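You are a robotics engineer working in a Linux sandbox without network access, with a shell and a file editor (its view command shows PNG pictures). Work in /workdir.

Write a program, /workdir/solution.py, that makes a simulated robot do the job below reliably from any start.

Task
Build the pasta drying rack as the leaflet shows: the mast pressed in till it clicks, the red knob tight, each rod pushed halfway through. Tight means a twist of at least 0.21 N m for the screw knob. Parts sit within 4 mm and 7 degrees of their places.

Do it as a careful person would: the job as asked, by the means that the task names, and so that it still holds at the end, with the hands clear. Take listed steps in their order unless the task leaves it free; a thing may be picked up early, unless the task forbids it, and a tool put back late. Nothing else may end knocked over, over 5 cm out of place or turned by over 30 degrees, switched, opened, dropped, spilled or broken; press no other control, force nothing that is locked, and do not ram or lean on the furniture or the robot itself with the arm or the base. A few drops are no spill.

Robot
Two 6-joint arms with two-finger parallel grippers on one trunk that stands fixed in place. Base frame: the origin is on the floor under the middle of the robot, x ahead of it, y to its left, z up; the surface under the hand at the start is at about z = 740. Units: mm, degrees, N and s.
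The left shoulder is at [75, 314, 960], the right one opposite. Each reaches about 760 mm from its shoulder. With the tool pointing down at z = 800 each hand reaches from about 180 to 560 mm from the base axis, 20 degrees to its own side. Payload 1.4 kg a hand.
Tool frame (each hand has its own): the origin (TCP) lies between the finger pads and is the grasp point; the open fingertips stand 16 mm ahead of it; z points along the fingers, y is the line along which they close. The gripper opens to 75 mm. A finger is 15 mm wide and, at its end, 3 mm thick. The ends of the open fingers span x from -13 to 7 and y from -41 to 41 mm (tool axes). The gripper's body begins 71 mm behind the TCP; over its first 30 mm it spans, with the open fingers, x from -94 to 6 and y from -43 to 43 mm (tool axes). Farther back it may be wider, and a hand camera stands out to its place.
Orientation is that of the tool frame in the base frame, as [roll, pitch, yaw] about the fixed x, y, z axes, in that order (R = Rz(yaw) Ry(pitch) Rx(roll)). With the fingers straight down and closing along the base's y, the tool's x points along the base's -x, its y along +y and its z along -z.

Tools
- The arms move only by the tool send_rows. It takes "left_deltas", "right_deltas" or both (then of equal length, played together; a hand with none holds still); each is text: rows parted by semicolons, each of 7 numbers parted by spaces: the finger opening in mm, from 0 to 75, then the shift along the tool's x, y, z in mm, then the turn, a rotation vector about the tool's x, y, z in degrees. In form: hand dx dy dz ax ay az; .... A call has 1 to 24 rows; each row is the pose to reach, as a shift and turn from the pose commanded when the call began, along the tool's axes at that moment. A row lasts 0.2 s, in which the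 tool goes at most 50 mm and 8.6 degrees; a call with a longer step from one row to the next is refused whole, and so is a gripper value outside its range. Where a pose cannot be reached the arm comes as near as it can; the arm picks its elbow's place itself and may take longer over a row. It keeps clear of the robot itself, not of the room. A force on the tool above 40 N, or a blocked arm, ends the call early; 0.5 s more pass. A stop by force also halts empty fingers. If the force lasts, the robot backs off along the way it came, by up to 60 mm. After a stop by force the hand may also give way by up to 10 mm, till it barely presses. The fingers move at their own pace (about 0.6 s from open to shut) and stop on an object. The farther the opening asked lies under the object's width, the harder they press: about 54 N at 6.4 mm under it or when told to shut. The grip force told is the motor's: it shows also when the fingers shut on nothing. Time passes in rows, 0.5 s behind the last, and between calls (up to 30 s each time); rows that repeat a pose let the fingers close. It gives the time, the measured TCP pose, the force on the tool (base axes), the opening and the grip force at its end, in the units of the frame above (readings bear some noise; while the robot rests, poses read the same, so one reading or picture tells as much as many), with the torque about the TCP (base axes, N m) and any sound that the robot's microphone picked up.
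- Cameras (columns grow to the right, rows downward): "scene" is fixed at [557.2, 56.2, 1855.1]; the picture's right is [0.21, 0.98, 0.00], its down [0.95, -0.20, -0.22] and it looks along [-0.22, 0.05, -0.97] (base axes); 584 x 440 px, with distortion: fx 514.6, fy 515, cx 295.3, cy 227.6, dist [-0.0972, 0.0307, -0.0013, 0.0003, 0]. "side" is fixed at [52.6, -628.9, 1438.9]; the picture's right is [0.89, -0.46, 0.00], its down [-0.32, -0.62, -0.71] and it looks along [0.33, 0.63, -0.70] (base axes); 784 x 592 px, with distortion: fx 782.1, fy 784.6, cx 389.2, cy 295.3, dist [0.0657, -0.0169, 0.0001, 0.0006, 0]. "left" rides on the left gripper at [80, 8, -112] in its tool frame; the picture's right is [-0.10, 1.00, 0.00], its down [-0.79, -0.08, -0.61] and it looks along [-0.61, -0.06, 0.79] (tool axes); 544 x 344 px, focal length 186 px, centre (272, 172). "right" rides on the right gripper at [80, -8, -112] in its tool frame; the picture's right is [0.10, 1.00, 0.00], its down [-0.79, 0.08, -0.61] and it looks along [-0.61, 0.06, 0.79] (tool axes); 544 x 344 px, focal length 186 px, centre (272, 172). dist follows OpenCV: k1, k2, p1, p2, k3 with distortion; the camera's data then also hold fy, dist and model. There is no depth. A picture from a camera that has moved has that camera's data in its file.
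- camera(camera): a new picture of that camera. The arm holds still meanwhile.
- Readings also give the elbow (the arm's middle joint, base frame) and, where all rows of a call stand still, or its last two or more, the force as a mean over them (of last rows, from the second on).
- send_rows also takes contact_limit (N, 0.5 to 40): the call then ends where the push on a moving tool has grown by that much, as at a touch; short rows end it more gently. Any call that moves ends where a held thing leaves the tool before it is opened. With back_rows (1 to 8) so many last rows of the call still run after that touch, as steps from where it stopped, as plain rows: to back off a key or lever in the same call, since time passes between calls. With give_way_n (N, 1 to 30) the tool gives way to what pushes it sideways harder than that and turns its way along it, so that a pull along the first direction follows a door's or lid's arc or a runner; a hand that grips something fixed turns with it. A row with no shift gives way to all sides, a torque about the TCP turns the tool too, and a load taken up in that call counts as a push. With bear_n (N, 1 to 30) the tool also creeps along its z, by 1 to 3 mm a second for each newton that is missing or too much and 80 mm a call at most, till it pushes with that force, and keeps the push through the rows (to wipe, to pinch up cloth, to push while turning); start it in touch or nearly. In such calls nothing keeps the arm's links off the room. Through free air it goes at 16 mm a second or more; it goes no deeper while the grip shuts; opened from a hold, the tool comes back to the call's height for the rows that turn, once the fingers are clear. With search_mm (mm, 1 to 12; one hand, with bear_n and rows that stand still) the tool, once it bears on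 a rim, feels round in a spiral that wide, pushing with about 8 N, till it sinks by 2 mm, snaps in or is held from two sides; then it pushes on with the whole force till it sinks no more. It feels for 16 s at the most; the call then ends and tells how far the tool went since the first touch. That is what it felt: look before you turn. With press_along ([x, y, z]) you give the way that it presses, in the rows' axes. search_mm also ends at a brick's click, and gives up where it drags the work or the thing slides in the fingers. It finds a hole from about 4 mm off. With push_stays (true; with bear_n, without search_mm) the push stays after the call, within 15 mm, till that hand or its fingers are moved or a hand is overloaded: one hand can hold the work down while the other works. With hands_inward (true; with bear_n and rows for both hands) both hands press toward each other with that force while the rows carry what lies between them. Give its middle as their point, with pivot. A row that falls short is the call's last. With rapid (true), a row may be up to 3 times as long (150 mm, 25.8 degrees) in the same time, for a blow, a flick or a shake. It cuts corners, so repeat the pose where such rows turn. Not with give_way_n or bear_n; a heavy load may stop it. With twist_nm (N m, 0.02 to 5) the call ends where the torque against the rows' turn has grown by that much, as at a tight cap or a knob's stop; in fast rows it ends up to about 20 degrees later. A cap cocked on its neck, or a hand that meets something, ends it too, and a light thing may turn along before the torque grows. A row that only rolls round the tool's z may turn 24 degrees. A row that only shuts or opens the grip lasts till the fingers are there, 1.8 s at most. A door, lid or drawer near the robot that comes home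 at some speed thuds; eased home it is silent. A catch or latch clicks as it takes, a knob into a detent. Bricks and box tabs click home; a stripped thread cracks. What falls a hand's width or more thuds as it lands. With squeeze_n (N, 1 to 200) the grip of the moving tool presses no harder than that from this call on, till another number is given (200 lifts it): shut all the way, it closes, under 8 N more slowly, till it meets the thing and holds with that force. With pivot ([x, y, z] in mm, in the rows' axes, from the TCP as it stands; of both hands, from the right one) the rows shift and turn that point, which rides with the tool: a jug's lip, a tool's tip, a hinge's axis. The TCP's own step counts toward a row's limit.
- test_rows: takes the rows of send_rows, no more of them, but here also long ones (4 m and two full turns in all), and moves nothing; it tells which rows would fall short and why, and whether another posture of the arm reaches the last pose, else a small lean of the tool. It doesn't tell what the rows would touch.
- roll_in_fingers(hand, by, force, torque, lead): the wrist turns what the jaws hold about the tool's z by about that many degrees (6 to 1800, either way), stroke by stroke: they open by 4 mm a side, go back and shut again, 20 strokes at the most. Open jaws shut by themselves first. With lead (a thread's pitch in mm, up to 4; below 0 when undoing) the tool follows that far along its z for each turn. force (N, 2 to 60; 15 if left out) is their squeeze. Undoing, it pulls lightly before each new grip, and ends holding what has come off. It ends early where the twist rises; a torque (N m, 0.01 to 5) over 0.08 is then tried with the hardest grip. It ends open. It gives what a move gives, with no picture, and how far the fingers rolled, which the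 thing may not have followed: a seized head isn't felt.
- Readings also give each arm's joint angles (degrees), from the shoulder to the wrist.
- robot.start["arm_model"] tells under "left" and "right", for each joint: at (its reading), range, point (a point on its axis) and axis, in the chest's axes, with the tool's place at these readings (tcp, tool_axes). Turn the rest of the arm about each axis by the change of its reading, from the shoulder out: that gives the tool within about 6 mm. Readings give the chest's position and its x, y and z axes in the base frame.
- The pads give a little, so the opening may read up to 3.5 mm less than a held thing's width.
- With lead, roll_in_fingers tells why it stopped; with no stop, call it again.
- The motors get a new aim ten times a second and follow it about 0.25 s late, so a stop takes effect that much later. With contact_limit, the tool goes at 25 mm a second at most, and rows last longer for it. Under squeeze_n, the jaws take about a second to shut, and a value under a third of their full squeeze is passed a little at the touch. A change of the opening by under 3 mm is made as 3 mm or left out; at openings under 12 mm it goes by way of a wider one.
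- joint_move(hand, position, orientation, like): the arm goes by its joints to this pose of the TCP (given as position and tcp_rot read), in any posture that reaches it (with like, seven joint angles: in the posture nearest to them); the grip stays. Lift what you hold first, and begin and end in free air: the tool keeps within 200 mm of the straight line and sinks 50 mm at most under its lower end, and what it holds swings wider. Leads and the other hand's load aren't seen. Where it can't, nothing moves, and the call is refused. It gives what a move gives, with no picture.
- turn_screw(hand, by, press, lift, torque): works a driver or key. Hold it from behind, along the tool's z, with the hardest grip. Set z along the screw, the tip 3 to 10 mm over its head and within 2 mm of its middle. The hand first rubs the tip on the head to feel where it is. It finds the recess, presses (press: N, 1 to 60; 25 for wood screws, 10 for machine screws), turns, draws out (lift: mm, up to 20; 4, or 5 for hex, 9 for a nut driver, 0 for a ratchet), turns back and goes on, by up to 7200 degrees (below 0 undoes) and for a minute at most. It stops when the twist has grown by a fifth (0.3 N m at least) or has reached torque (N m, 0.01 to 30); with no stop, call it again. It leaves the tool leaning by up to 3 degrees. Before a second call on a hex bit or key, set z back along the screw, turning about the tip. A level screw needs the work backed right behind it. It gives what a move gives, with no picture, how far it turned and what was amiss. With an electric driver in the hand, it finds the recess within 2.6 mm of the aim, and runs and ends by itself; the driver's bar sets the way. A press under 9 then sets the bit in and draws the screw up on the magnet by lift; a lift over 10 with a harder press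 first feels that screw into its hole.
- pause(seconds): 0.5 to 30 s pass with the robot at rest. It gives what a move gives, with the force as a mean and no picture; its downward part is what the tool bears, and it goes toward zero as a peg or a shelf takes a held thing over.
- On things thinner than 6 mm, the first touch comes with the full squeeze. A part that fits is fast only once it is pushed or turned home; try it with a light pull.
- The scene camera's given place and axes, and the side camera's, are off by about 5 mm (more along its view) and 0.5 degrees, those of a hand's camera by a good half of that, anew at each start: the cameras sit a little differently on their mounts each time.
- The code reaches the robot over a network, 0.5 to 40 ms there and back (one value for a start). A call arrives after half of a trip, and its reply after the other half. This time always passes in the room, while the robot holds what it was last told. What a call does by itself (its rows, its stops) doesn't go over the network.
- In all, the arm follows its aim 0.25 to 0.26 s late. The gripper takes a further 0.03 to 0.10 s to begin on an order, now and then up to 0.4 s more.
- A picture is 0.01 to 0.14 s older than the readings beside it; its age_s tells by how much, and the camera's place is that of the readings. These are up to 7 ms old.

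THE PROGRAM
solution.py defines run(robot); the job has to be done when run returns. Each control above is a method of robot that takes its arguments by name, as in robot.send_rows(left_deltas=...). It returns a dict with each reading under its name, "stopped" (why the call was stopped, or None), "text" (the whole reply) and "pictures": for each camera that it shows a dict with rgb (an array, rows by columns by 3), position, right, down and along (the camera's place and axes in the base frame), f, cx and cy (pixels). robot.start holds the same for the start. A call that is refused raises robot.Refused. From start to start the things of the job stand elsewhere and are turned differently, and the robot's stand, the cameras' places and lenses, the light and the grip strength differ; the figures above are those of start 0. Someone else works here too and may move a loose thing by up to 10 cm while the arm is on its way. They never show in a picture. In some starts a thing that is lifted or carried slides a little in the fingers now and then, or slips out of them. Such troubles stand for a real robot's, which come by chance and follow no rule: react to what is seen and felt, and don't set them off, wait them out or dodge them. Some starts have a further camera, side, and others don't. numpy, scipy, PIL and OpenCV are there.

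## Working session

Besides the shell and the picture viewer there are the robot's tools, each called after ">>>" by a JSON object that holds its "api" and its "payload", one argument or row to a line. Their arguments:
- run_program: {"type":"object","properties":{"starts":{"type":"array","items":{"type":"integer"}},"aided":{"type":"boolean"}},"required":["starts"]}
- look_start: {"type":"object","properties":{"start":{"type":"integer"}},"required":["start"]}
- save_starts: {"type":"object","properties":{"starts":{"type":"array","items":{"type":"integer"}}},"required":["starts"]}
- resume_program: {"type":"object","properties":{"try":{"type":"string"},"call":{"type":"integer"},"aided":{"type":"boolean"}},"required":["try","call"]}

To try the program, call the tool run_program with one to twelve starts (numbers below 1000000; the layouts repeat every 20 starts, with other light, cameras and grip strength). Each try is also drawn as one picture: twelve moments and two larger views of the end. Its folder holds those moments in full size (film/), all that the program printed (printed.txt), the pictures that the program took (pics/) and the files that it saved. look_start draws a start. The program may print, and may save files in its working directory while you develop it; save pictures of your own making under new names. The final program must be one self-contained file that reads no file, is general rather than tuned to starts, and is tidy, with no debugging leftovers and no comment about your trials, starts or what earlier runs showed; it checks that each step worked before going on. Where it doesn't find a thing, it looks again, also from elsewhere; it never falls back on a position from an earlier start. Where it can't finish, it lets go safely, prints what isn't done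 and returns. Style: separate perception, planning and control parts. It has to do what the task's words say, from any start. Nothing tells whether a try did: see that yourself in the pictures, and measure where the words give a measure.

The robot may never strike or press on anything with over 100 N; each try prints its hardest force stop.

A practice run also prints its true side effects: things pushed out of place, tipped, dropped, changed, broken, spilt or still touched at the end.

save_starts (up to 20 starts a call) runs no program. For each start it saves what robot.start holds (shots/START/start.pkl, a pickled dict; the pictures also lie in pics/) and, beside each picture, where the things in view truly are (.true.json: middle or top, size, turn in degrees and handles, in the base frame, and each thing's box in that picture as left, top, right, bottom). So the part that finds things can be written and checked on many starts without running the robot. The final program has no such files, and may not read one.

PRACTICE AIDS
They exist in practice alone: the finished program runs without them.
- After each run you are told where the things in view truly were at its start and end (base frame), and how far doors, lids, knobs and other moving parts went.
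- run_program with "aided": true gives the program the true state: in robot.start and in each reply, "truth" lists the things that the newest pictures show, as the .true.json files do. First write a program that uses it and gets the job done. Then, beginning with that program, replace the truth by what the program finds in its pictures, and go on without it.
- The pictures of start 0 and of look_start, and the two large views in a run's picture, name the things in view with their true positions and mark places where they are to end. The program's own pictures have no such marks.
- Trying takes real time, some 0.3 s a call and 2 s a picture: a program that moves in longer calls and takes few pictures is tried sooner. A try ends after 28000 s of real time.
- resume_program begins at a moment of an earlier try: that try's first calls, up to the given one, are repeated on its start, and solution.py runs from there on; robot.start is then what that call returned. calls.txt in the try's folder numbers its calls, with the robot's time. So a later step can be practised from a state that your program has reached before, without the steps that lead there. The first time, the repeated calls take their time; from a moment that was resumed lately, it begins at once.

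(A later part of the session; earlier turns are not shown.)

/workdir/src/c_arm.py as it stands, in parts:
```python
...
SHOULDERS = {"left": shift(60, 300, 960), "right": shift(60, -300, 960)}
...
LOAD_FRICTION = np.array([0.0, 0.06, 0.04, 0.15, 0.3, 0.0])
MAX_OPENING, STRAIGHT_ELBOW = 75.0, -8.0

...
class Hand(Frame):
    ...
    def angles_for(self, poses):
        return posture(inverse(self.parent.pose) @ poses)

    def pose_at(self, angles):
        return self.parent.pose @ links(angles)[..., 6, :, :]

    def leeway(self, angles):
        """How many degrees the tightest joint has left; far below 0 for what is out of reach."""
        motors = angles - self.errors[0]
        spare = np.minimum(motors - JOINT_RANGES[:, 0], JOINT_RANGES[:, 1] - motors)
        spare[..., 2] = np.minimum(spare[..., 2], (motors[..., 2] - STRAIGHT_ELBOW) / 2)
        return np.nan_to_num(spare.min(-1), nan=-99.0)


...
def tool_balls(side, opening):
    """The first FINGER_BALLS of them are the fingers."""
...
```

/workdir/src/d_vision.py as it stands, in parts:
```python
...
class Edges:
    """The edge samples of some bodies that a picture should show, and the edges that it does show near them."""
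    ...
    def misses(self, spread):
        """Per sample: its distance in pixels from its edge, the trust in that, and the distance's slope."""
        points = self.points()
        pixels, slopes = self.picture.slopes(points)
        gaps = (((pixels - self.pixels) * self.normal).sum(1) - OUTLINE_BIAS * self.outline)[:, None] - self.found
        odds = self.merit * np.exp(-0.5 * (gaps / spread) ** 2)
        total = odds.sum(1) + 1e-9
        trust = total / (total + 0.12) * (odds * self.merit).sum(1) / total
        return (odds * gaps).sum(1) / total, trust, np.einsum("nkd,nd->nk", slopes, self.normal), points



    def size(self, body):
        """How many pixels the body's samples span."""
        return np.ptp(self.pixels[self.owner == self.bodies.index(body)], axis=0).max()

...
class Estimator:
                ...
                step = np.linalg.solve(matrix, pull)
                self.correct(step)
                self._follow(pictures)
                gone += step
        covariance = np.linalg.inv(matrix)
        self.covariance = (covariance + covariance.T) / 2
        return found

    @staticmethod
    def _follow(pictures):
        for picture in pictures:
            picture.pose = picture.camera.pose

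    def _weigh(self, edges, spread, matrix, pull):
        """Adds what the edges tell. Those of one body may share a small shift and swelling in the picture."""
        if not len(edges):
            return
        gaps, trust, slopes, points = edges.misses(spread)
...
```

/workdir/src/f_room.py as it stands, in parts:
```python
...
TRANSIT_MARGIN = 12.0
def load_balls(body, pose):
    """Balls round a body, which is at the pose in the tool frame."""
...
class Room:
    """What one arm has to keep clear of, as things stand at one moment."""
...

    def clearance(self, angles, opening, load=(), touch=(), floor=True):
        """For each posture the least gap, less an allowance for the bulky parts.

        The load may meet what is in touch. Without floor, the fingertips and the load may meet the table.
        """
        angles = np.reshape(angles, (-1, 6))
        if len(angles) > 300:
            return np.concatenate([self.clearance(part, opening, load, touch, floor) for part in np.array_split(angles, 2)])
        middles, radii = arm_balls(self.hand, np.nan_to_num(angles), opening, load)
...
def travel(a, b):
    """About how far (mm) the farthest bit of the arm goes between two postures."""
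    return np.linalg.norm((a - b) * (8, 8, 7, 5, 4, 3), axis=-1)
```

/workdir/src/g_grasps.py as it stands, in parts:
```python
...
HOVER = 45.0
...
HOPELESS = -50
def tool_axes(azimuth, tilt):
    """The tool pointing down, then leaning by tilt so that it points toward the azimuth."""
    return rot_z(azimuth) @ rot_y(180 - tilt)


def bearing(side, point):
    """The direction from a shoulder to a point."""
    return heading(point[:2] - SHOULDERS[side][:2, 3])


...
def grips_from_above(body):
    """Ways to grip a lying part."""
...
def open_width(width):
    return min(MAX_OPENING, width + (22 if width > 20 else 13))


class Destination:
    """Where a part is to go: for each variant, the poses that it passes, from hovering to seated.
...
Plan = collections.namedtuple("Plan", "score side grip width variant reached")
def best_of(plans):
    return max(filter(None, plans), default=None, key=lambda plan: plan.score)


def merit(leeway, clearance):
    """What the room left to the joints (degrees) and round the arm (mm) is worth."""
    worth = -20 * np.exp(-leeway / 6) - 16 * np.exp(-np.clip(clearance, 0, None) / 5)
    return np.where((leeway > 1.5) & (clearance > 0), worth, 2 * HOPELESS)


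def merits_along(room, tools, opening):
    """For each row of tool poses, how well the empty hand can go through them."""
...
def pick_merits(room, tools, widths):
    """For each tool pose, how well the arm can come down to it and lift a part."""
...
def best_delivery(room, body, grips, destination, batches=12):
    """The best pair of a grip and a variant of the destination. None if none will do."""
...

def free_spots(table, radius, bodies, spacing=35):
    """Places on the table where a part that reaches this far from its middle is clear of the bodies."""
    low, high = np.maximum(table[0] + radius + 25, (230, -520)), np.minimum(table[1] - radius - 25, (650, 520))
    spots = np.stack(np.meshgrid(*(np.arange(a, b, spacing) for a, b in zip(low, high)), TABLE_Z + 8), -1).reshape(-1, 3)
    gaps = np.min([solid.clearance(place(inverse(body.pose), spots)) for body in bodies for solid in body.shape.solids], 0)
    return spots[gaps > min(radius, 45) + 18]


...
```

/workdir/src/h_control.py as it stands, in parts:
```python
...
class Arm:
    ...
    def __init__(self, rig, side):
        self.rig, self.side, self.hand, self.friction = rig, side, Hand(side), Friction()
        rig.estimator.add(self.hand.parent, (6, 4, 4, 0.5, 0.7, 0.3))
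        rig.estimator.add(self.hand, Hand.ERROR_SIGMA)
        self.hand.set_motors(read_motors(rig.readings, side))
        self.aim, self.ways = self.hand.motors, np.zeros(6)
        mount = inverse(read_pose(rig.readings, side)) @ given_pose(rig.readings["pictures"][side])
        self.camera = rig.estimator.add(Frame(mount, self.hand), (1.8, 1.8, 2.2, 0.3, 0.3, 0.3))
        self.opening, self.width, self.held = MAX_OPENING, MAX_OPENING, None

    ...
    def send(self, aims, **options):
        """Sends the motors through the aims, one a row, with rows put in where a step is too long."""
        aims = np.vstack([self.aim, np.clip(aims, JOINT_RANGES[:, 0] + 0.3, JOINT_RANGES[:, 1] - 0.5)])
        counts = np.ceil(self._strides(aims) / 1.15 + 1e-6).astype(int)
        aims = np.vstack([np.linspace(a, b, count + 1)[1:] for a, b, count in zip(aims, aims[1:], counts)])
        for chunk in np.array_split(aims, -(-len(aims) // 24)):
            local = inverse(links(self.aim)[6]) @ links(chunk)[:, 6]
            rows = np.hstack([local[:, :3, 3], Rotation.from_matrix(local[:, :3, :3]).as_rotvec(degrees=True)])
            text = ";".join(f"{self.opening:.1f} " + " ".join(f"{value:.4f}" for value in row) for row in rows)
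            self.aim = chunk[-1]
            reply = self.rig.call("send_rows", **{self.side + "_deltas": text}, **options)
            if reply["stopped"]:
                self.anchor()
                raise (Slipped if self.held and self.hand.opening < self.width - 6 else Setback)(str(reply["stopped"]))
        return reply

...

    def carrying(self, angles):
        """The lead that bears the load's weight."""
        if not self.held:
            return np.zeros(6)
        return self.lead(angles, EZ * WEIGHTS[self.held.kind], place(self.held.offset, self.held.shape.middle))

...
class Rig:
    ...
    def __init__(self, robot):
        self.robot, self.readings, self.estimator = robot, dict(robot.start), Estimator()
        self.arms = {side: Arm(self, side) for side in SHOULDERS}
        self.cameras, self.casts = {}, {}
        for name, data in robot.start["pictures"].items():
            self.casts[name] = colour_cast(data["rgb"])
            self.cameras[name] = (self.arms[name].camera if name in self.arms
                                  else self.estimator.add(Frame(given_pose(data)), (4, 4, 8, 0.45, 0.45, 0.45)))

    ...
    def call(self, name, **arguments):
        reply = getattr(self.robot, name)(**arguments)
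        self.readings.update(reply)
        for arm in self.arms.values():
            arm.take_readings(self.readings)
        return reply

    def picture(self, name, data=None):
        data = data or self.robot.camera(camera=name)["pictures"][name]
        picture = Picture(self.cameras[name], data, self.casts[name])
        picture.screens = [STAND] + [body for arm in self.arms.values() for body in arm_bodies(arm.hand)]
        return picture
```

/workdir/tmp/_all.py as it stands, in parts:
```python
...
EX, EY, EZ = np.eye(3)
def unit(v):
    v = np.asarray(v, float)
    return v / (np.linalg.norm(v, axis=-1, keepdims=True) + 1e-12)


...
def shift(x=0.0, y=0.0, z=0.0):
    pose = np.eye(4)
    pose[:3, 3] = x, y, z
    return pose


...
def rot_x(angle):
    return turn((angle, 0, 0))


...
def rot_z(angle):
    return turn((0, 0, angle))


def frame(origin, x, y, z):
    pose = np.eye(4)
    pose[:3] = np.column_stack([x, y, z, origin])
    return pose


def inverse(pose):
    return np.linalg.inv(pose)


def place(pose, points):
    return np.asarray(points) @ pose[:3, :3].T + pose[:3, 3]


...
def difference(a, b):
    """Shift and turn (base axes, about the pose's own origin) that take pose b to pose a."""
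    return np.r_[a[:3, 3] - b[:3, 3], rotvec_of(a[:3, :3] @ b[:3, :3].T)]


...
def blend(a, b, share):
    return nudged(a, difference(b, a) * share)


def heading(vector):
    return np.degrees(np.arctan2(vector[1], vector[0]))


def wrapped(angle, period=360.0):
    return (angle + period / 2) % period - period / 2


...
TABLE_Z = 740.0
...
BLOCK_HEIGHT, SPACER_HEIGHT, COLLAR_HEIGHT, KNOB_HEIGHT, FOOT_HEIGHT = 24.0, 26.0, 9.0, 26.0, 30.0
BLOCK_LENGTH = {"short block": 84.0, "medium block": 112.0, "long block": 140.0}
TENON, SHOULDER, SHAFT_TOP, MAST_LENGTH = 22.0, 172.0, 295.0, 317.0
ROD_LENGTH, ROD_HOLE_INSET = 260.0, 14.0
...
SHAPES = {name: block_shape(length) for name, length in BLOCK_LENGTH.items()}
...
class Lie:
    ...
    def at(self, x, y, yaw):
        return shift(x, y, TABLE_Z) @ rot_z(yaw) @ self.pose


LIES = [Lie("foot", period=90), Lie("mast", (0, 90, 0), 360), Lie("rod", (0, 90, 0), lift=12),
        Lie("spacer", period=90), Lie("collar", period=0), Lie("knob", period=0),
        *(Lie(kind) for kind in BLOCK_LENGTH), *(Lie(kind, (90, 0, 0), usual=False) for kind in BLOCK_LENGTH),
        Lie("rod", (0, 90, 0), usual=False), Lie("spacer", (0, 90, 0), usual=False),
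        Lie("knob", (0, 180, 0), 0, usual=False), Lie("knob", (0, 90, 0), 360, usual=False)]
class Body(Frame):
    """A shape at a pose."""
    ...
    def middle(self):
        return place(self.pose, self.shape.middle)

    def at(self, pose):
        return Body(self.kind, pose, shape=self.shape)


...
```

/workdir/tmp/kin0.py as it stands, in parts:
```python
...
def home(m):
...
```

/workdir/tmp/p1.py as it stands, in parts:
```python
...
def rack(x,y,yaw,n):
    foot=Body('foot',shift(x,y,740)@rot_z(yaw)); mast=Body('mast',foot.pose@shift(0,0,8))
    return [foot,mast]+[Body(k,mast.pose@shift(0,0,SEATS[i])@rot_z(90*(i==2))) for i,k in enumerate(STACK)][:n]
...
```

```bash
cd /workdir; python3 - <<'E'
p='/workdir/src/g_grasps.py'; s=open(p).read()
s=s[:s.index('def free_spots')]
s+='''def free_spots(table, radius, bodies):
    """Places on the table where a part that reaches this far from its middle has some room."""
    low, high = np.maximum(table[0] + radius + 25, (230, -500)), np.minimum(table[1] - radius - 25, (640, 560))
    spots = np.stack(np.meshgrid(*(np.arange(a, b, 40) for a, b in zip(low, high)), TABLE_Z + 8), -1).reshape(-1, 3)
    gaps = [solid.clearance(place(inverse(body.pose), spots)) for body in bodies if body.kind not in ("table", "walls")
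            for solid in body.shape.solids]
    return spots[np.min(gaps, 0) > min(radius, 45) + 18]


def onward_poses(room, sample, lie, spots, destination):
    """For each spot that suits: how the part should lie there for this arm to take it on, and what that is worth."""
    grips = grips_from_above(sample)
    lens_heights = (sample.pose @ grips.poses @ (*tool_balls("left", 0)[-1, :3], 1))[:, 2] - TABLE_Z
    plan = best_delivery(room, sample, grips.rated(merit(90, lens_heights - 19)), destination)
    if not plan:
        return []
    azimuth = heading(-(sample.pose @ plan.grip)[:3, 0])
    poses = np.array([[lie.at(*spot[:2], bearing(plan.side, spot) + off - azimuth) for off in (0, -30, 30)] for spot in spots])
    merits = pick_merits(room, poses.reshape(-1, 4, 4) @ plan.grip, plan.width).reshape(-1, 3)
    return [(row[worths.argmax()], worths.max() + plan.score) for row, worths in zip(poses, merits) if worths.max() > HOPELESS]


def staging(rooms, body, destination, table, keep_clear=()):
    """Places on the table for a part to wait: first those from which it can go to the destination, then those near them."""
    lie = next(lie for lie in LIES if lie.kind == body.kind and lie.lift == 0)
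    rooms = [room.without([body], keep_clear) for room in rooms]
    spots = free_spots(table, lie.size[0] / 2, rooms[0].bodies)
    if not len(spots):
        return None
    offers = [offer for room in rooms if destination for offer in onward_poses(room, body.at(lie.at(0, 0, 0)), lie, spots, destination)]
    offers = sorted(offers, key=lambda offer: -offer[1])[:70]
    if destination and not offers:
        return None
    ideal = offers[0][0][:3, 3] if offers else np.array([500, 300, TABLE_Z])
    for spot in sorted(spots, key=lambda spot: np.linalg.norm(spot - ideal))[::3]:
        offers += [(lie.at(*spot[:2], bearing("left", spot) + off), -40 - np.linalg.norm(spot - ideal) / 25)
                   for off in range(0, int(lie.period or 1), 60)]
    alike = [shift(*body.shape.middle) @ inverse(lie.pose) @ shift(*-lie.pose[:3, 3] * 0) for _ in ()]
    return offers
'''
E
python3 - <<'E'
p='/workdir/src/g_grasps.py'; s=open(p).read()
s=s[:s.index('def free_spots')]
s+='''def free_spots(table, radius, bodies):
    """Places on the table where a part that reaches this far from its middle has some room."""
    low, high = np.maximum(table[0] + radius + 25, (230, -500)), np.minimum(table[1] - radius - 25, (640, 560))
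    spots = np.stack(np.meshgrid(*(np.arange(a, b, 40) for a, b in zip(low, high)), TABLE_Z + 8), -1).reshape(-1, 3)
    gaps = [solid.clearance(place(inverse(body.pose), spots)) for body in bodies if body.kind not in ("table", "walls")
            for solid in body.shape.solids]
    return spots[np.min(gaps, 0) > min(radius, 45) + 18]


def onward_offers(room, body, lie, spots, destination):
    """(worth, x, y, yaw) for each spot from which this arm can take the part to the destination."""
    sample = body.at(lie.at(0, 0, 0))
    grips = grips_from_above(sample)
    lens_heights = (sample.pose @ grips.poses @ (*tool_balls("left", 0)[-1, :3], 1))[:, 2] - TABLE_Z
    plan = best_delivery(room, sample, grips.rated(merit(90, lens_heights - 19)), destination)
    if not plan:
        return []
    azimuth = heading(-(sample.pose @ plan.grip)[:3, 0])
    options = [(*spot[:2], bearing(plan.side, spot) + off - azimuth) for spot in spots for off in (0, -30, 30)]
    merits = pick_merits(room, np.array([lie.at(*option) for option in options]) @ plan.grip, plan.width)
    best = merits.reshape(-1, 3).argmax(1) + 3 * np.arange(len(spots))
    return [(merits[k] + plan.score, *options[k]) for k in best if merits[k] > HOPELESS]


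def table_lie(kind):
    return next(lie for lie in LIES if lie.kind == kind and lie.lift == 0)


def staging(rooms, body, destination, table, keep_clear=()):
    """Places on the table for a part to wait: best those from which it can go to the destination, then those near them."""
    lie, rooms = table_lie(body.kind), [room.without([body], keep_clear) for room in rooms]
    spots = free_spots(table, lie.size[0] / 2, rooms[0].bodies)
    offers = [offer for room in rooms if destination and len(spots) for offer in onward_offers(room, body, lie, spots, destination)]
    if not (offers if destination else len(spots)):
        return None
    offers = sorted(offers, reverse=True)[:70]
    ideal = offers[0][1:3] if offers else (500, 300)
    distances = np.linalg.norm(spots[:, :2] - ideal, axis=1)
    offers += [(-36 * bool(offers) - distances[k] / 25, *spots[k, :2], bearing("left", spots[k]) + off)
               for k in np.argsort(distances)[::3] for off in np.arange(0, lie.period or 1, 60)]
    turns = np.arange(0, 360, lie.period or 90)
    rolls = [rot_z(roll) for roll in ((0, 90, 180, 270) if body.kind == "mast" else (0,))]
    poses = np.array([lie.at(x, y, yaw + extra) @ roll for _, x, y, yaw in offers for extra in turns for roll in rolls])
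    return Destination(np.stack([shift(0, 0, HOVER) @ poses, poses], 1),
                       worths=np.repeat([offer[0] for offer in offers], len(turns) * len(rolls)))


Drag = collections.namedtuple("Drag", "score side tool way")


def hooking_tools(side, body):
    """Poses at which the shut fingertips reach over a lying part and just behind it, with their azimuths and tilts."""
    corners, rows = place(body.pose, body.shape.corners), []
    rim = ConvexHull(corners[:, :2]).equations
    for off, tilt, roll in itertools.product((0, -25, 25), (0, 20, 35, 45, 55, 60, 65), (0, -45, 45, -85, 85)):
        azimuth = bearing(side, body.middle) + off
        ahead = rot_z(azimuth)[:2, 0]
        edge = np.min(-(rim[:, :2] @ body.middle[:2] + rim[:, 2]) / np.maximum(rim[:, :2] @ ahead, 1e-6))
        tip = np.r_[body.middle[:2] + ahead * (edge + 7 + 8 * (tilt < 30)), max(corners[:, 2].max() - 7, TABLE_Z + 8)]
        rows.append((shift(*tip) @ tool_axes(azimuth, tilt) @ rot_z(roll) @ shift(0, 0, -16), azimuth, tilt))
    return map(np.array, zip(*rows))


def best_drag(rooms, body, table):
    """The best way to draw a part that can't be gripped to where it can."""
    drags, others = [], [room.without([body]) for room in rooms]
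    grips = grips_from_above(body)
    for room in others:
        tools, azimuths, tilts = hooking_tools(room.hand.side, body)
        for azimuth, length in itertools.product(np.unique(azimuths), (60, 110)):
            way, mine = -length * rot_z(azimuth)[:3, 0], azimuths == azimuth
            end = shift(*way) @ body.pose
            corners = place(end, body.shape.corners)[:, :2]
            if (corners < table[0] + 20).any() or (corners > table[1] - 20).any():
                continue
            steps = [shift(0, 0, HOVER), shift(), shift(*way / 2), shift(*way), shift(*way + HOVER * EZ)]
            merits = merits_along(room, np.stack([step @ tools[mine] for step in steps], 1), 0) - tilts[mine] / 10
            balls = np.vstack([load_balls(body, shift(*way * share) @ body.pose) for share in (0.25, 0.5, 0.75, 1)])
            if merits.max() > HOPELESS:
                gain = max(pick_merits(one, end @ grips.poses, grips.widths).max() for one in others)
                score = merits.max() + max(gain, -40) - length / 50 - 25 * (room.gap(balls) < 2)
                drags.append(Drag(score, room.hand.side, tools[mine][merits.argmax()], way))
    return best_of(drags)


def viewpoints(room, mount, target, way, count=36):
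    """Postures from which the hand's camera looks at the target from all sorts of sides, the likelier ones first."""
    hand = room.hand
    axes = np.array([tool_axes(azimuth, tilt) @ rot_z(roll) for azimuth in range(0, 360, 15) for tilt in range(0, 106, 15)
                     for roll in (-80, -40, 0, 40, 80)])
    spots = np.array([(15, 0, 60), (25, 0, 100), (20, 0, 160), (35, 75, 30), (35, -75, 30), (20, 100, 80), (20, -100, 80)])
    angles = hand.angles_for(shift(*target) @ axes[:, None] @ np.array([shift(*-spot) for spot in spots])).reshape(-1, 6)
    angles = np.vstack([hand.angles, angles[hand.leeway(angles) > 6]])
    cameras = hand.pose_at(angles) @ mount
    local, rays = (inverse(cameras) @ (*target, 1))[:, :3], target - cameras[:, :3, 3]
    costs = 2 * np.log(np.linalg.norm(rays, axis=1)) - 0.5 * unit(rays) @ way + 0.3 * np.abs(local[:, :2] / local[:, 2:]).max(1)
    costs += np.minimum(travel(angles, hand.angles), 300) / 1000 + np.exp(-hand.leeway(angles) / 6)
    order = np.argsort(costs)
    order = order[(np.abs(local[order, :2]) < local[order, 2:] * (1.0, 0.62)).all(1)][:1200]
    order = order[room.clearance(angles[order], hand.opening) > TRANSIT_MARGIN + 3] if len(order) else order
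    sides = np.round(unit(rays[order]) * 3.5)
    firsts = np.sort(np.unique(sides, axis=0, return_index=True)[1])
    return angles[np.union1d(order[firsts][:count], order[order == 0])]


# =====================================================================================
# Planning: the rack
# =====================================================================================

STACK = ["short block", "spacer", "medium block", "spacer", "long block", "collar", "knob"]
SEATS = SHOULDER + np.cumsum([0] + [SHAPES[kind].size[2] for kind in STACK[:-1]])
FIRST_STROKE = 70.0


class Socket(Destination):
    """A destination on or in a base part, which the part first meets this deep before it is home."""

    def __init__(self, base, depth, poses, touch, least=None):
        super().__init__(poses, touch, least)
        self.base, self.depth = base, depth


def flipped(kind):
    """The part upside down in the same room."""
    return shift(0, 0, SHAPES[kind].size[2]) @ rot_x(180)


def into_foot(foot):
    heights = FOOT_HEIGHT + np.array([35, 5, -TENON])
    return Socket(foot, TENON, [[foot.pose @ shift(0, 0, z) @ rot_z(yaw) for z in heights] for yaw in range(0, 360, 90)], [foot])


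def onto_mast(mast, level, yaws, touch):
    """Down the mast to a seat. The last stretch may be left to the part's weight if the hand has no room for it."""
    kind, seat = STACK[level], SEATS[level]
    depth = (MAST_LENGTH if seat >= SHAFT_TOP else SHAFT_TOP) - seat
    if kind == "knob":
        steps = [shift(0, 0, MAST_LENGTH + 22), shift(0, 0, seat), shift(0, 0, seat) @ rot_z(-FIRST_STROKE)]
        return Socket(mast, depth, [[mast.pose @ step @ rot_z(yaw) for step in steps] for yaw in yaws], touch)
    last = np.arange(min(45, (SHAFT_TOP - seat - 26) // 15 * 15), 0, -15)
    heights = np.r_[MAST_LENGTH + 22, MAST_LENGTH, max(seat, SHAFT_TOP - 26), seat + last, seat]
    poses = [[mast.pose @ shift(0, 0, z) @ rot_z(yaw) @ flip for z in heights] for yaw in yaws for flip in (shift(), flipped(kind))]
    return Socket(mast, depth, poses, touch, 4)


def rod_hole(block, end):
    """The frame of a rod hole's middle, with z through it."""
    return block.pose @ shift(end * (BLOCK_LENGTH[block.kind] / 2 - ROD_HOLE_INSET), 0, BLOCK_HEIGHT / 2) @ rot_x(90)


def through_block(block, end, touch):
    """A rod goes halfway through the hole, from either side, either end first and rolled any way."""
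    ways = np.array([-ROD_LENGTH - 18 - 25, -ROD_LENGTH, -0.75 * ROD_LENGTH, -ROD_LENGTH / 2])
    poses = [[rod_hole(block, end) @ rot_x(side) @ rot_z(roll) @ shift(0, 0, way) @ flip for way in ways]
             for side in (0, 180) for roll in range(0, 360, 15) for flip in (shift(), flipped("rod"))]
    return Socket(block, ROD_LENGTH / 2 + 18, poses, touch)


class Joint:
    """A part's straight way home, which rides on the base part. Places on it are told by the way that is left."""

    def __init__(self, part, socket, plan):
        poses = inverse(socket.base.pose) @ socket.poses[plan.variant]
        self.part, self.base, self.depth, self.start = part, socket.base, socket.depth, poses[0]
        span = (poses[-1] - poses[0])[:3, 3]
        self.length, self.local_way = np.linalg.norm(span), unit(span)
        self.stop = (poses[-1] - poses[plan.reached - 1])[:3, 3] @ self.local_way
        self.nose = EZ * part.shape.size[2] * (self.start[:3, 2] @ span > 0)

    @property
    def way(self):
        return self.base.pose[:3, :3] @ self.local_way

    def pose(self, left):
        return self.base.pose @ shift(*self.local_way * (self.length - left)) @ self.start

    def tool(self, left):
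        return self.pose(left) @ inverse(self.part.offset)

    @property
    def left(self):
        return (place(self.pose(0), self.nose) - place(self.part.pose, self.nose)) @ self.way

    @property
    def miss(self):
        """How the part's nose lies off the way, along and about the part's axes."""
        return difference(inverse(self.pose(self.left) @ shift(*self.nose)) @ self.part.pose @ shift(*self.nose), shift())


def foot_sweep(start, end):
    return [Body("foot", blend(start, end, share)) for share in np.linspace(0, 1, 12)]


def in_the_way(sweep, bodies, margin=14.0):
    """Those of the bodies that the foot would come too near to."""
    def gap(body):
        balls = load_balls(body, body.pose)
        return min((foot.shape.solids[0].clearance(place(inverse(foot.pose), balls[:, :3])) - balls[:, 3]).min() for foot in sweep)
    return [body for body in bodies if gap(body) < margin]


def work_places(foot, table, loose, fixed):
    """Poses for the foot at which the left arm reaches blocks that lie both ways, and the right arm the rods: best first."""
    options = []
    for x, y, side in itertools.product(range(330, 500, 20), range(-20, 121, 20), (0, 1)):
        yaw = wrapped(bearing("left", np.array([x, y])) + 45 - heading(foot.pose[:3, 0]), 90)
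        yaw -= side * 90 * np.sign(yaw)
        pose = shift(x, y, TABLE_Z) @ rot_z(heading(foot.pose[:3, 0]) + yaw)
        if abs(yaw) < 56 and place(pose, foot.shape.corners)[:, 0].min() > table[0, 0] + 12:
            reach = np.linalg.norm(pose[:2, 3] - SHOULDERS["left"][:2, 3])
            cost = ((reach - 405) / 30) ** 2 + ((y - 25) / 45) ** 2 + np.linalg.norm(pose[:3, 3] - foot.pose[:3, 3]) / 150
            options.append((cost + abs(yaw) / 60, pose))
    options.sort(key=lambda option: option[0])
    rated = []
    for cost, pose in options[:50]:
        sweep = foot_sweep(foot.pose, pose)
        if not in_the_way(sweep[3:], fixed, 6):
            rated.append((cost + sum(1.5 + 4 * (part.kind == "rod") for part in in_the_way(sweep[3:], loose)), pose))
    return [pose for _, pose in sorted(rated, key=lambda option: option[0])]


def best_slide(rooms, rack, goal):
    """The best grip on the standing mast by which to slide the rack till the foot is at the goal: a plan in the foot's frame."""
    foot, plans = rack[0], []
    options = list(itertools.product(range(0, 360, 90), (70, 78, 86, 95, -60, -70, -80, -90), (90, 110, 130, 150)))
    grips = np.array([shift(0, 0, z) @ tool_axes(azimuth, tilt) @ shift(0, 0, -3) for azimuth, tilt, z in options])
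    for room, ends in itertools.product(rooms, [[blend(foot.pose, goal, share) for share in (0.33, 0.67, 1)]]):
        near = np.stack([foot.pose @ grips, foot.pose @ grips @ shift(0, 0, -HOVER)], 1)
        far = np.stack([pose @ grips for pose in ends] + [goal @ grips @ shift(0, 0, -HOVER)], 1)
        merits = merits_along(room, near, open_width(28)) + merits_along(room.without(rack), far, open_width(28))
        merits -= np.array(options)[:, 2] / 20
        plans.append(merits.max() > HOPELESS and Plan(merits.max(), room.hand.side, grips[merits.argmax()], 28, 0, 0))
    return best_of(plans)


def knob_stroke(room, knob):
    """Tool poses, in order, for the longest stroke that tightens the knob. Empty if there is none."""
    upright, best = shift(*place(knob.pose, (0, 0, 15))), []
    azimuths = bearing(room.hand.side, knob.middle) + np.arange(75, -76, -5)
    for tilt in (30, 35, 40, 45, 50, 55, 60):
        tools = np.array([upright @ tool_axes(azimuth, tilt) @ shift(0, 0, -8) for azimuth in azimuths])
        good = merits_along(room, np.stack([tools, shift(0, 0, 6) @ tools], 1), open_width(32)) > -9
        runs = [list(run) for fit, run in itertools.groupby(range(len(tools)), good.__getitem__) if fit]
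        longest = max(runs, key=len, default=[])
        if len(longest) > len(best) + 1:
            best = tools[longest]
    return best
'''
open(p,'w').write(s)

p='/workdir/src/f_room.py'; s=open(p).read()
s=s.replace('''    def clearance(self, angles, opening''','''    def without(self, bodies, also=()):
        return Room(self.hand, [body for body in self.bodies if body not in bodies] + list(also))

    def gap(self, balls):
        """The least gap between balls and all but the table."""
        return min(((planes[:, :3] @ balls[:, :3].T + planes[:, 3:]).max(0) - balls[:, 3]).min()
                   for body, _, _, planes in self.solids if body.kind != "table")

    def clearance(self, angles, opening''')
open(p,'w').write(s)

p='/workdir/src/c_arm.py'; s=open(p).read()
s=s.replace('75.0, -8.0','75.0, 16.0')
s=s.replace("spare[..., 2] = np.minimum(spare[..., 2], (motors[..., 2] - STRAIGHT_ELBOW) / 2)","spare[..., 2] = np.minimum(spare[..., 2], (np.minimum(motors, angles)[..., 2] - STRAIGHT_ELBOW) / 1.5)")
open(p,'w').write(s)
p='/workdir/src/h_control.py'; s=open(p).read()
s=s.replace('''        counts = np.ceil(self._strides''','''        aims[1:, 2] = np.maximum(aims[1:, 2], STRAIGHT_ELBOW)
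        counts = np.ceil(self._strides''')
s=s.replace('''    def carrying(self, angles):''','''    def pushing(self, force, point=(0, 0, 0), torque=(0, 0, 0)):
        return functools.partial(self.lead, force=np.asarray(force, float), point=point, torque=np.asarray(torque, float))

    def carrying(self, angles):''')
s=s.replace('''        if not self.held:
            return np.zeros(6)''','''        if not self.held or not self.lifted:
            return np.zeros(6)''')
s=s.replace('''self.opening, self.width, self.held = MAX_OPENING, MAX_OPENING, None''','''self.opening, self.width, self.held, self.lifted = MAX_OPENING, MAX_OPENING, None, False''')
s=s.replace('''        for name, data in robot.start["pictures"].items():
            self.casts''','''        for name in ("scene", *self.arms):
            data = robot.start["pictures"][name]
            self.casts''')
s=s.replace('''        self.cameras, self.casts = {}, {}''','''        self.cameras, self.casts, self.heard = {}, {}, ""''')
s=s.replace('''        self.readings.update(reply)
''','''        self.readings.update(reply)
        self.heard += str(reply.get("heard", ""))
''')
open(p,'w').write(s)

p='/workdir/src/d_vision.py'; s=open(p).read()
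s=s.replace('''        return (odds * gaps).sum(1) / total, trust, np.einsum("nkd,nd->nk", slopes, self.normal), points



''','''        return (odds * gaps).sum(1) / total, trust, np.einsum("nkd,nd->nk", slopes, self.normal), points

''')
s=s.replace('''    @staticmethod
    def _follow''','''    def foreseen(self, picture, bodies, others):
        """Lessens the doubt as far as the picture would, if it showed the bodies where they are thought to be."""
        picture.pose = picture.camera.pose
        matrix = np.linalg.inv(self.covariance + 1e-8 * np.eye(len(self.covariance)))
        edges = Edges(picture, bodies, others)
        edges.found, edges.merit = np.zeros((len(edges), 1)), np.where(edges.outline, 0.5, 0.15)[:, None]
        self._weigh(edges, self.EDGE_SIGMA, matrix, np.zeros(len(matrix)))
        self.covariance = np.linalg.inv(matrix)

    @staticmethod
    def _follow''')
open(p,'w').write(s)
E
grep -n "def remember" -A8 src/d_vision.py
```

```text
307:    def remember(self):
308-        return [dict(vars(frame)) for frame in self.frames], self.covariance.copy()
309-
310-    def recall(self, memory):
311-        for frame, state in zip(self.frames, memory[0]):
312-            vars(frame).update(state)
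313-        self.covariance = memory[1].copy()
314-
315-    def scatter(self, picture, bodies, others=(), blurs=(4.0, 2.5, 1.5), draws=400, caution=0.002):
```

```bash
cd /workdir && ls -la . src tmp && wc -l src/*.py
```

```text
.:
total 164
drwxr-xr-x  8 agent agent   4096 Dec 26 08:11 .
drwxr-xr-x 22 root  root    4096 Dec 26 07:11 ..
-rw-r--r--  1 agent agent    733 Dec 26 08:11 build.py
-rw-r--r--  1 agent agent    583 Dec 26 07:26 crop.py
-rw-r--r--  1 agent agent   1995 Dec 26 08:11 dev.py
-rw-r--r--  1 agent agent   3795 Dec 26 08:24 harness.py
-rw-r--r--  1 agent agent    577 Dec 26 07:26 mont.py
drwxr-xr-x  2 agent agent   4096 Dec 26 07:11 pics
-rwxr-xr-x  1 agent agent    116 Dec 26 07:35 py
drwxr-xr-x 14 agent agent   4096 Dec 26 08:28 runs
drwxr-xr-x 22 agent agent   4096 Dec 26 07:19 shots
-rw-r--r--  1 agent agent 105533 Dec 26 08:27 solution.py
drwxr-xr-x  2 agent agent   4096 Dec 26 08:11 src
drwxr-xr-x  3 agent agent   4096 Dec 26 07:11 start0
drwxr-xr-x  2 agent agent   4096 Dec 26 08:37 tmp

src:
total 136
drwxr-xr-x 2 agent agent  4096 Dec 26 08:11 .
drwxr-xr-x 8 agent agent  4096 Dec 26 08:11 ..
-rw-r--r-- 1 agent agent  5264 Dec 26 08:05 a_geometry.py
-rw-r--r-- 1 agent agent  7880 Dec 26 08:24 b_parts.py
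-rw-r--r-- 1 agent agent 10105 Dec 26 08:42 c_arm.py
-rw-r--r-- 1 agent agent 21077 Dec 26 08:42 d_vision.py
-rw-r--r-- 1 agent agent 10931 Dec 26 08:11 e_finder.py
-rw-r--r-- 1 agent agent  7631 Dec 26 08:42 f_room.py
-rw-r--r-- 1 agent agent 21086 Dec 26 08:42 g_grasps.py
-rw-r--r-- 1 agent agent 12194 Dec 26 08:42 h_control.py
-rw-r--r-- 1 agent agent  5645 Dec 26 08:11 i_bench.py
-rw-r--r-- 1 agent agent  9971 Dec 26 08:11 j_skills.py

tmp:
total 48504
drwxr-xr-x 2 agent agent     4096 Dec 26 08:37 .
drwxr-xr-x 8 agent agent     4096 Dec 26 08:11 ..
-rw-r--r-- 1 agent agent   103455 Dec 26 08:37 _all.py
-rw-r--r-- 1 agent agent  1476206 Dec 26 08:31 a.png
-rw-r--r-- 1 agent agent     1610 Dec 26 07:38 cal1.py
-rw-r--r-- 1 agent agent     1600 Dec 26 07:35 col.py
-rw-r--r-- 1 agent agent     4907 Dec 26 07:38 dims.py
-rw-r--r-- 1 agent agent     1088 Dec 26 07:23 e1.py
-rw-r--r-- 1 agent agent     1707 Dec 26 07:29 e2.py
-rw-r--r-- 1 agent agent     1552 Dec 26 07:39 e3.py
-rw-r--r-- 1 agent agent     2040 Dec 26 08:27 e4.py
-rw-r--r-- 1 agent agent      958 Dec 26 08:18 e5.py
-rw-r--r-- 1 agent agent      790 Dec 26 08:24 e6.py
-rw-r--r-- 1 agent agent     3116 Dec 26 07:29 explib.py
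-rw-r--r-- 1 agent agent     1504 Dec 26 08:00 f1.py
-rw-r--r-- 1 agent agent      738 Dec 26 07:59 f2.py
-rw-r--r-- 1 agent agent      949 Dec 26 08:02 f3.py
-rw-r--r-- 1 agent agent      982 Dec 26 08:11 fake.py
-rw-r--r-- 1 agent agent 13463914 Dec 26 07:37 fit003.pkl
-rw-r--r-- 1 agent agent 12905172 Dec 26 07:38 fit003b.pkl
-rw-r--r-- 1 agent agent     1068 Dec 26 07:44 g1.py
-rw-r--r-- 1 agent agent      585 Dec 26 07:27 id1.py
-rw-r--r-- 1 agent agent      691 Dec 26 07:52 k1.py
-rw-r--r-- 1 agent agent     1880 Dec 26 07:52 k2.py
-rw-r--r-- 1 agent agent    45560 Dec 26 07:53 k3.pkl
-rw-r--r-- 1 agent agent     3351 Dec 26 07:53 k3.py
-rw-r--r-- 1 agent agent     1192 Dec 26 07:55 k4.py
-rw-r--r-- 1 agent agent     1404 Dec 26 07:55 k5.py
-rw-r--r-- 1 agent agent     1721 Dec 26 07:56 k6.py
-rw-r--r-- 1 agent agent     2589 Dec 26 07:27 kin.py
-rw-r--r-- 1 agent agent      837 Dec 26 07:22 kin0.py
-rw-r--r-- 1 agent agent     1944 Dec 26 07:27 kinlib.py
-rw-r--r-- 1 agent agent      491 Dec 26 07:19 leaf.py
-rw-r--r-- 1 agent agent  1395723 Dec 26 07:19 leaf0.png
-rw-r--r-- 1 agent agent     1271 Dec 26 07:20 leaf2.py
-rw-r--r-- 1 agent agent  4687313 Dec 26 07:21 leafs.png
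-rw-r--r-- 1 agent agent  3467449 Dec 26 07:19 m_scene_0.png
-rw-r--r-- 1 agent agent  3615527 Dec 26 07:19 m_scene_1.png
-rw-r--r-- 1 agent agent   797070 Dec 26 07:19 m_scene_2.png
-rw-r--r-- 1 agent agent  3345094 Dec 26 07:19 m_side_0.png
-rw-r--r-- 1 agent agent  3374305 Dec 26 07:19 m_side_1.png
-rw-r--r-- 1 agent agent   772404 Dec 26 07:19 m_side_2.png
-rw-r--r-- 1 agent agent     1470 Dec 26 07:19 mont.py
-rw-r--r-- 1 agent agent     6076 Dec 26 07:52 old_parts.py
-rw-r--r-- 1 agent agent    17750 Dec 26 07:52 old_vision.py
-rw-r--r-- 1 agent agent     1741 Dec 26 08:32 p1.py
-rw-r--r-- 1 agent agent      518 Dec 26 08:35 p2.py
-rw-r--r-- 1 agent agent     1069 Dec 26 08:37 p3.py
-rw-r--r-- 1 agent agent      303 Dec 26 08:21 st.py
-rw-r--r-- 1 agent agent      460 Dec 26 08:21 st2.py
-rw-r--r-- 1 agent agent      443 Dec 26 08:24 st3.py
-rw-r--r-- 1 agent agent      427 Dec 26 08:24 tr.py
-rw-r--r-- 1 agent agent      567 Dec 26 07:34 v1.py
-rw-r--r-- 1 agent agent     1207 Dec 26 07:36 v2.py
   176 src/a_geometry.py
   159 src/b_parts.py
   187 src/c_arm.py
   402 src/d_vision.py
   180 src/e_finder.py
   139 src/f_room.py
   393 src/g_grasps.py
   222 src/h_control.py
   109 src/i_bench.py
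   190 src/j_skills.py
  2157 total
```

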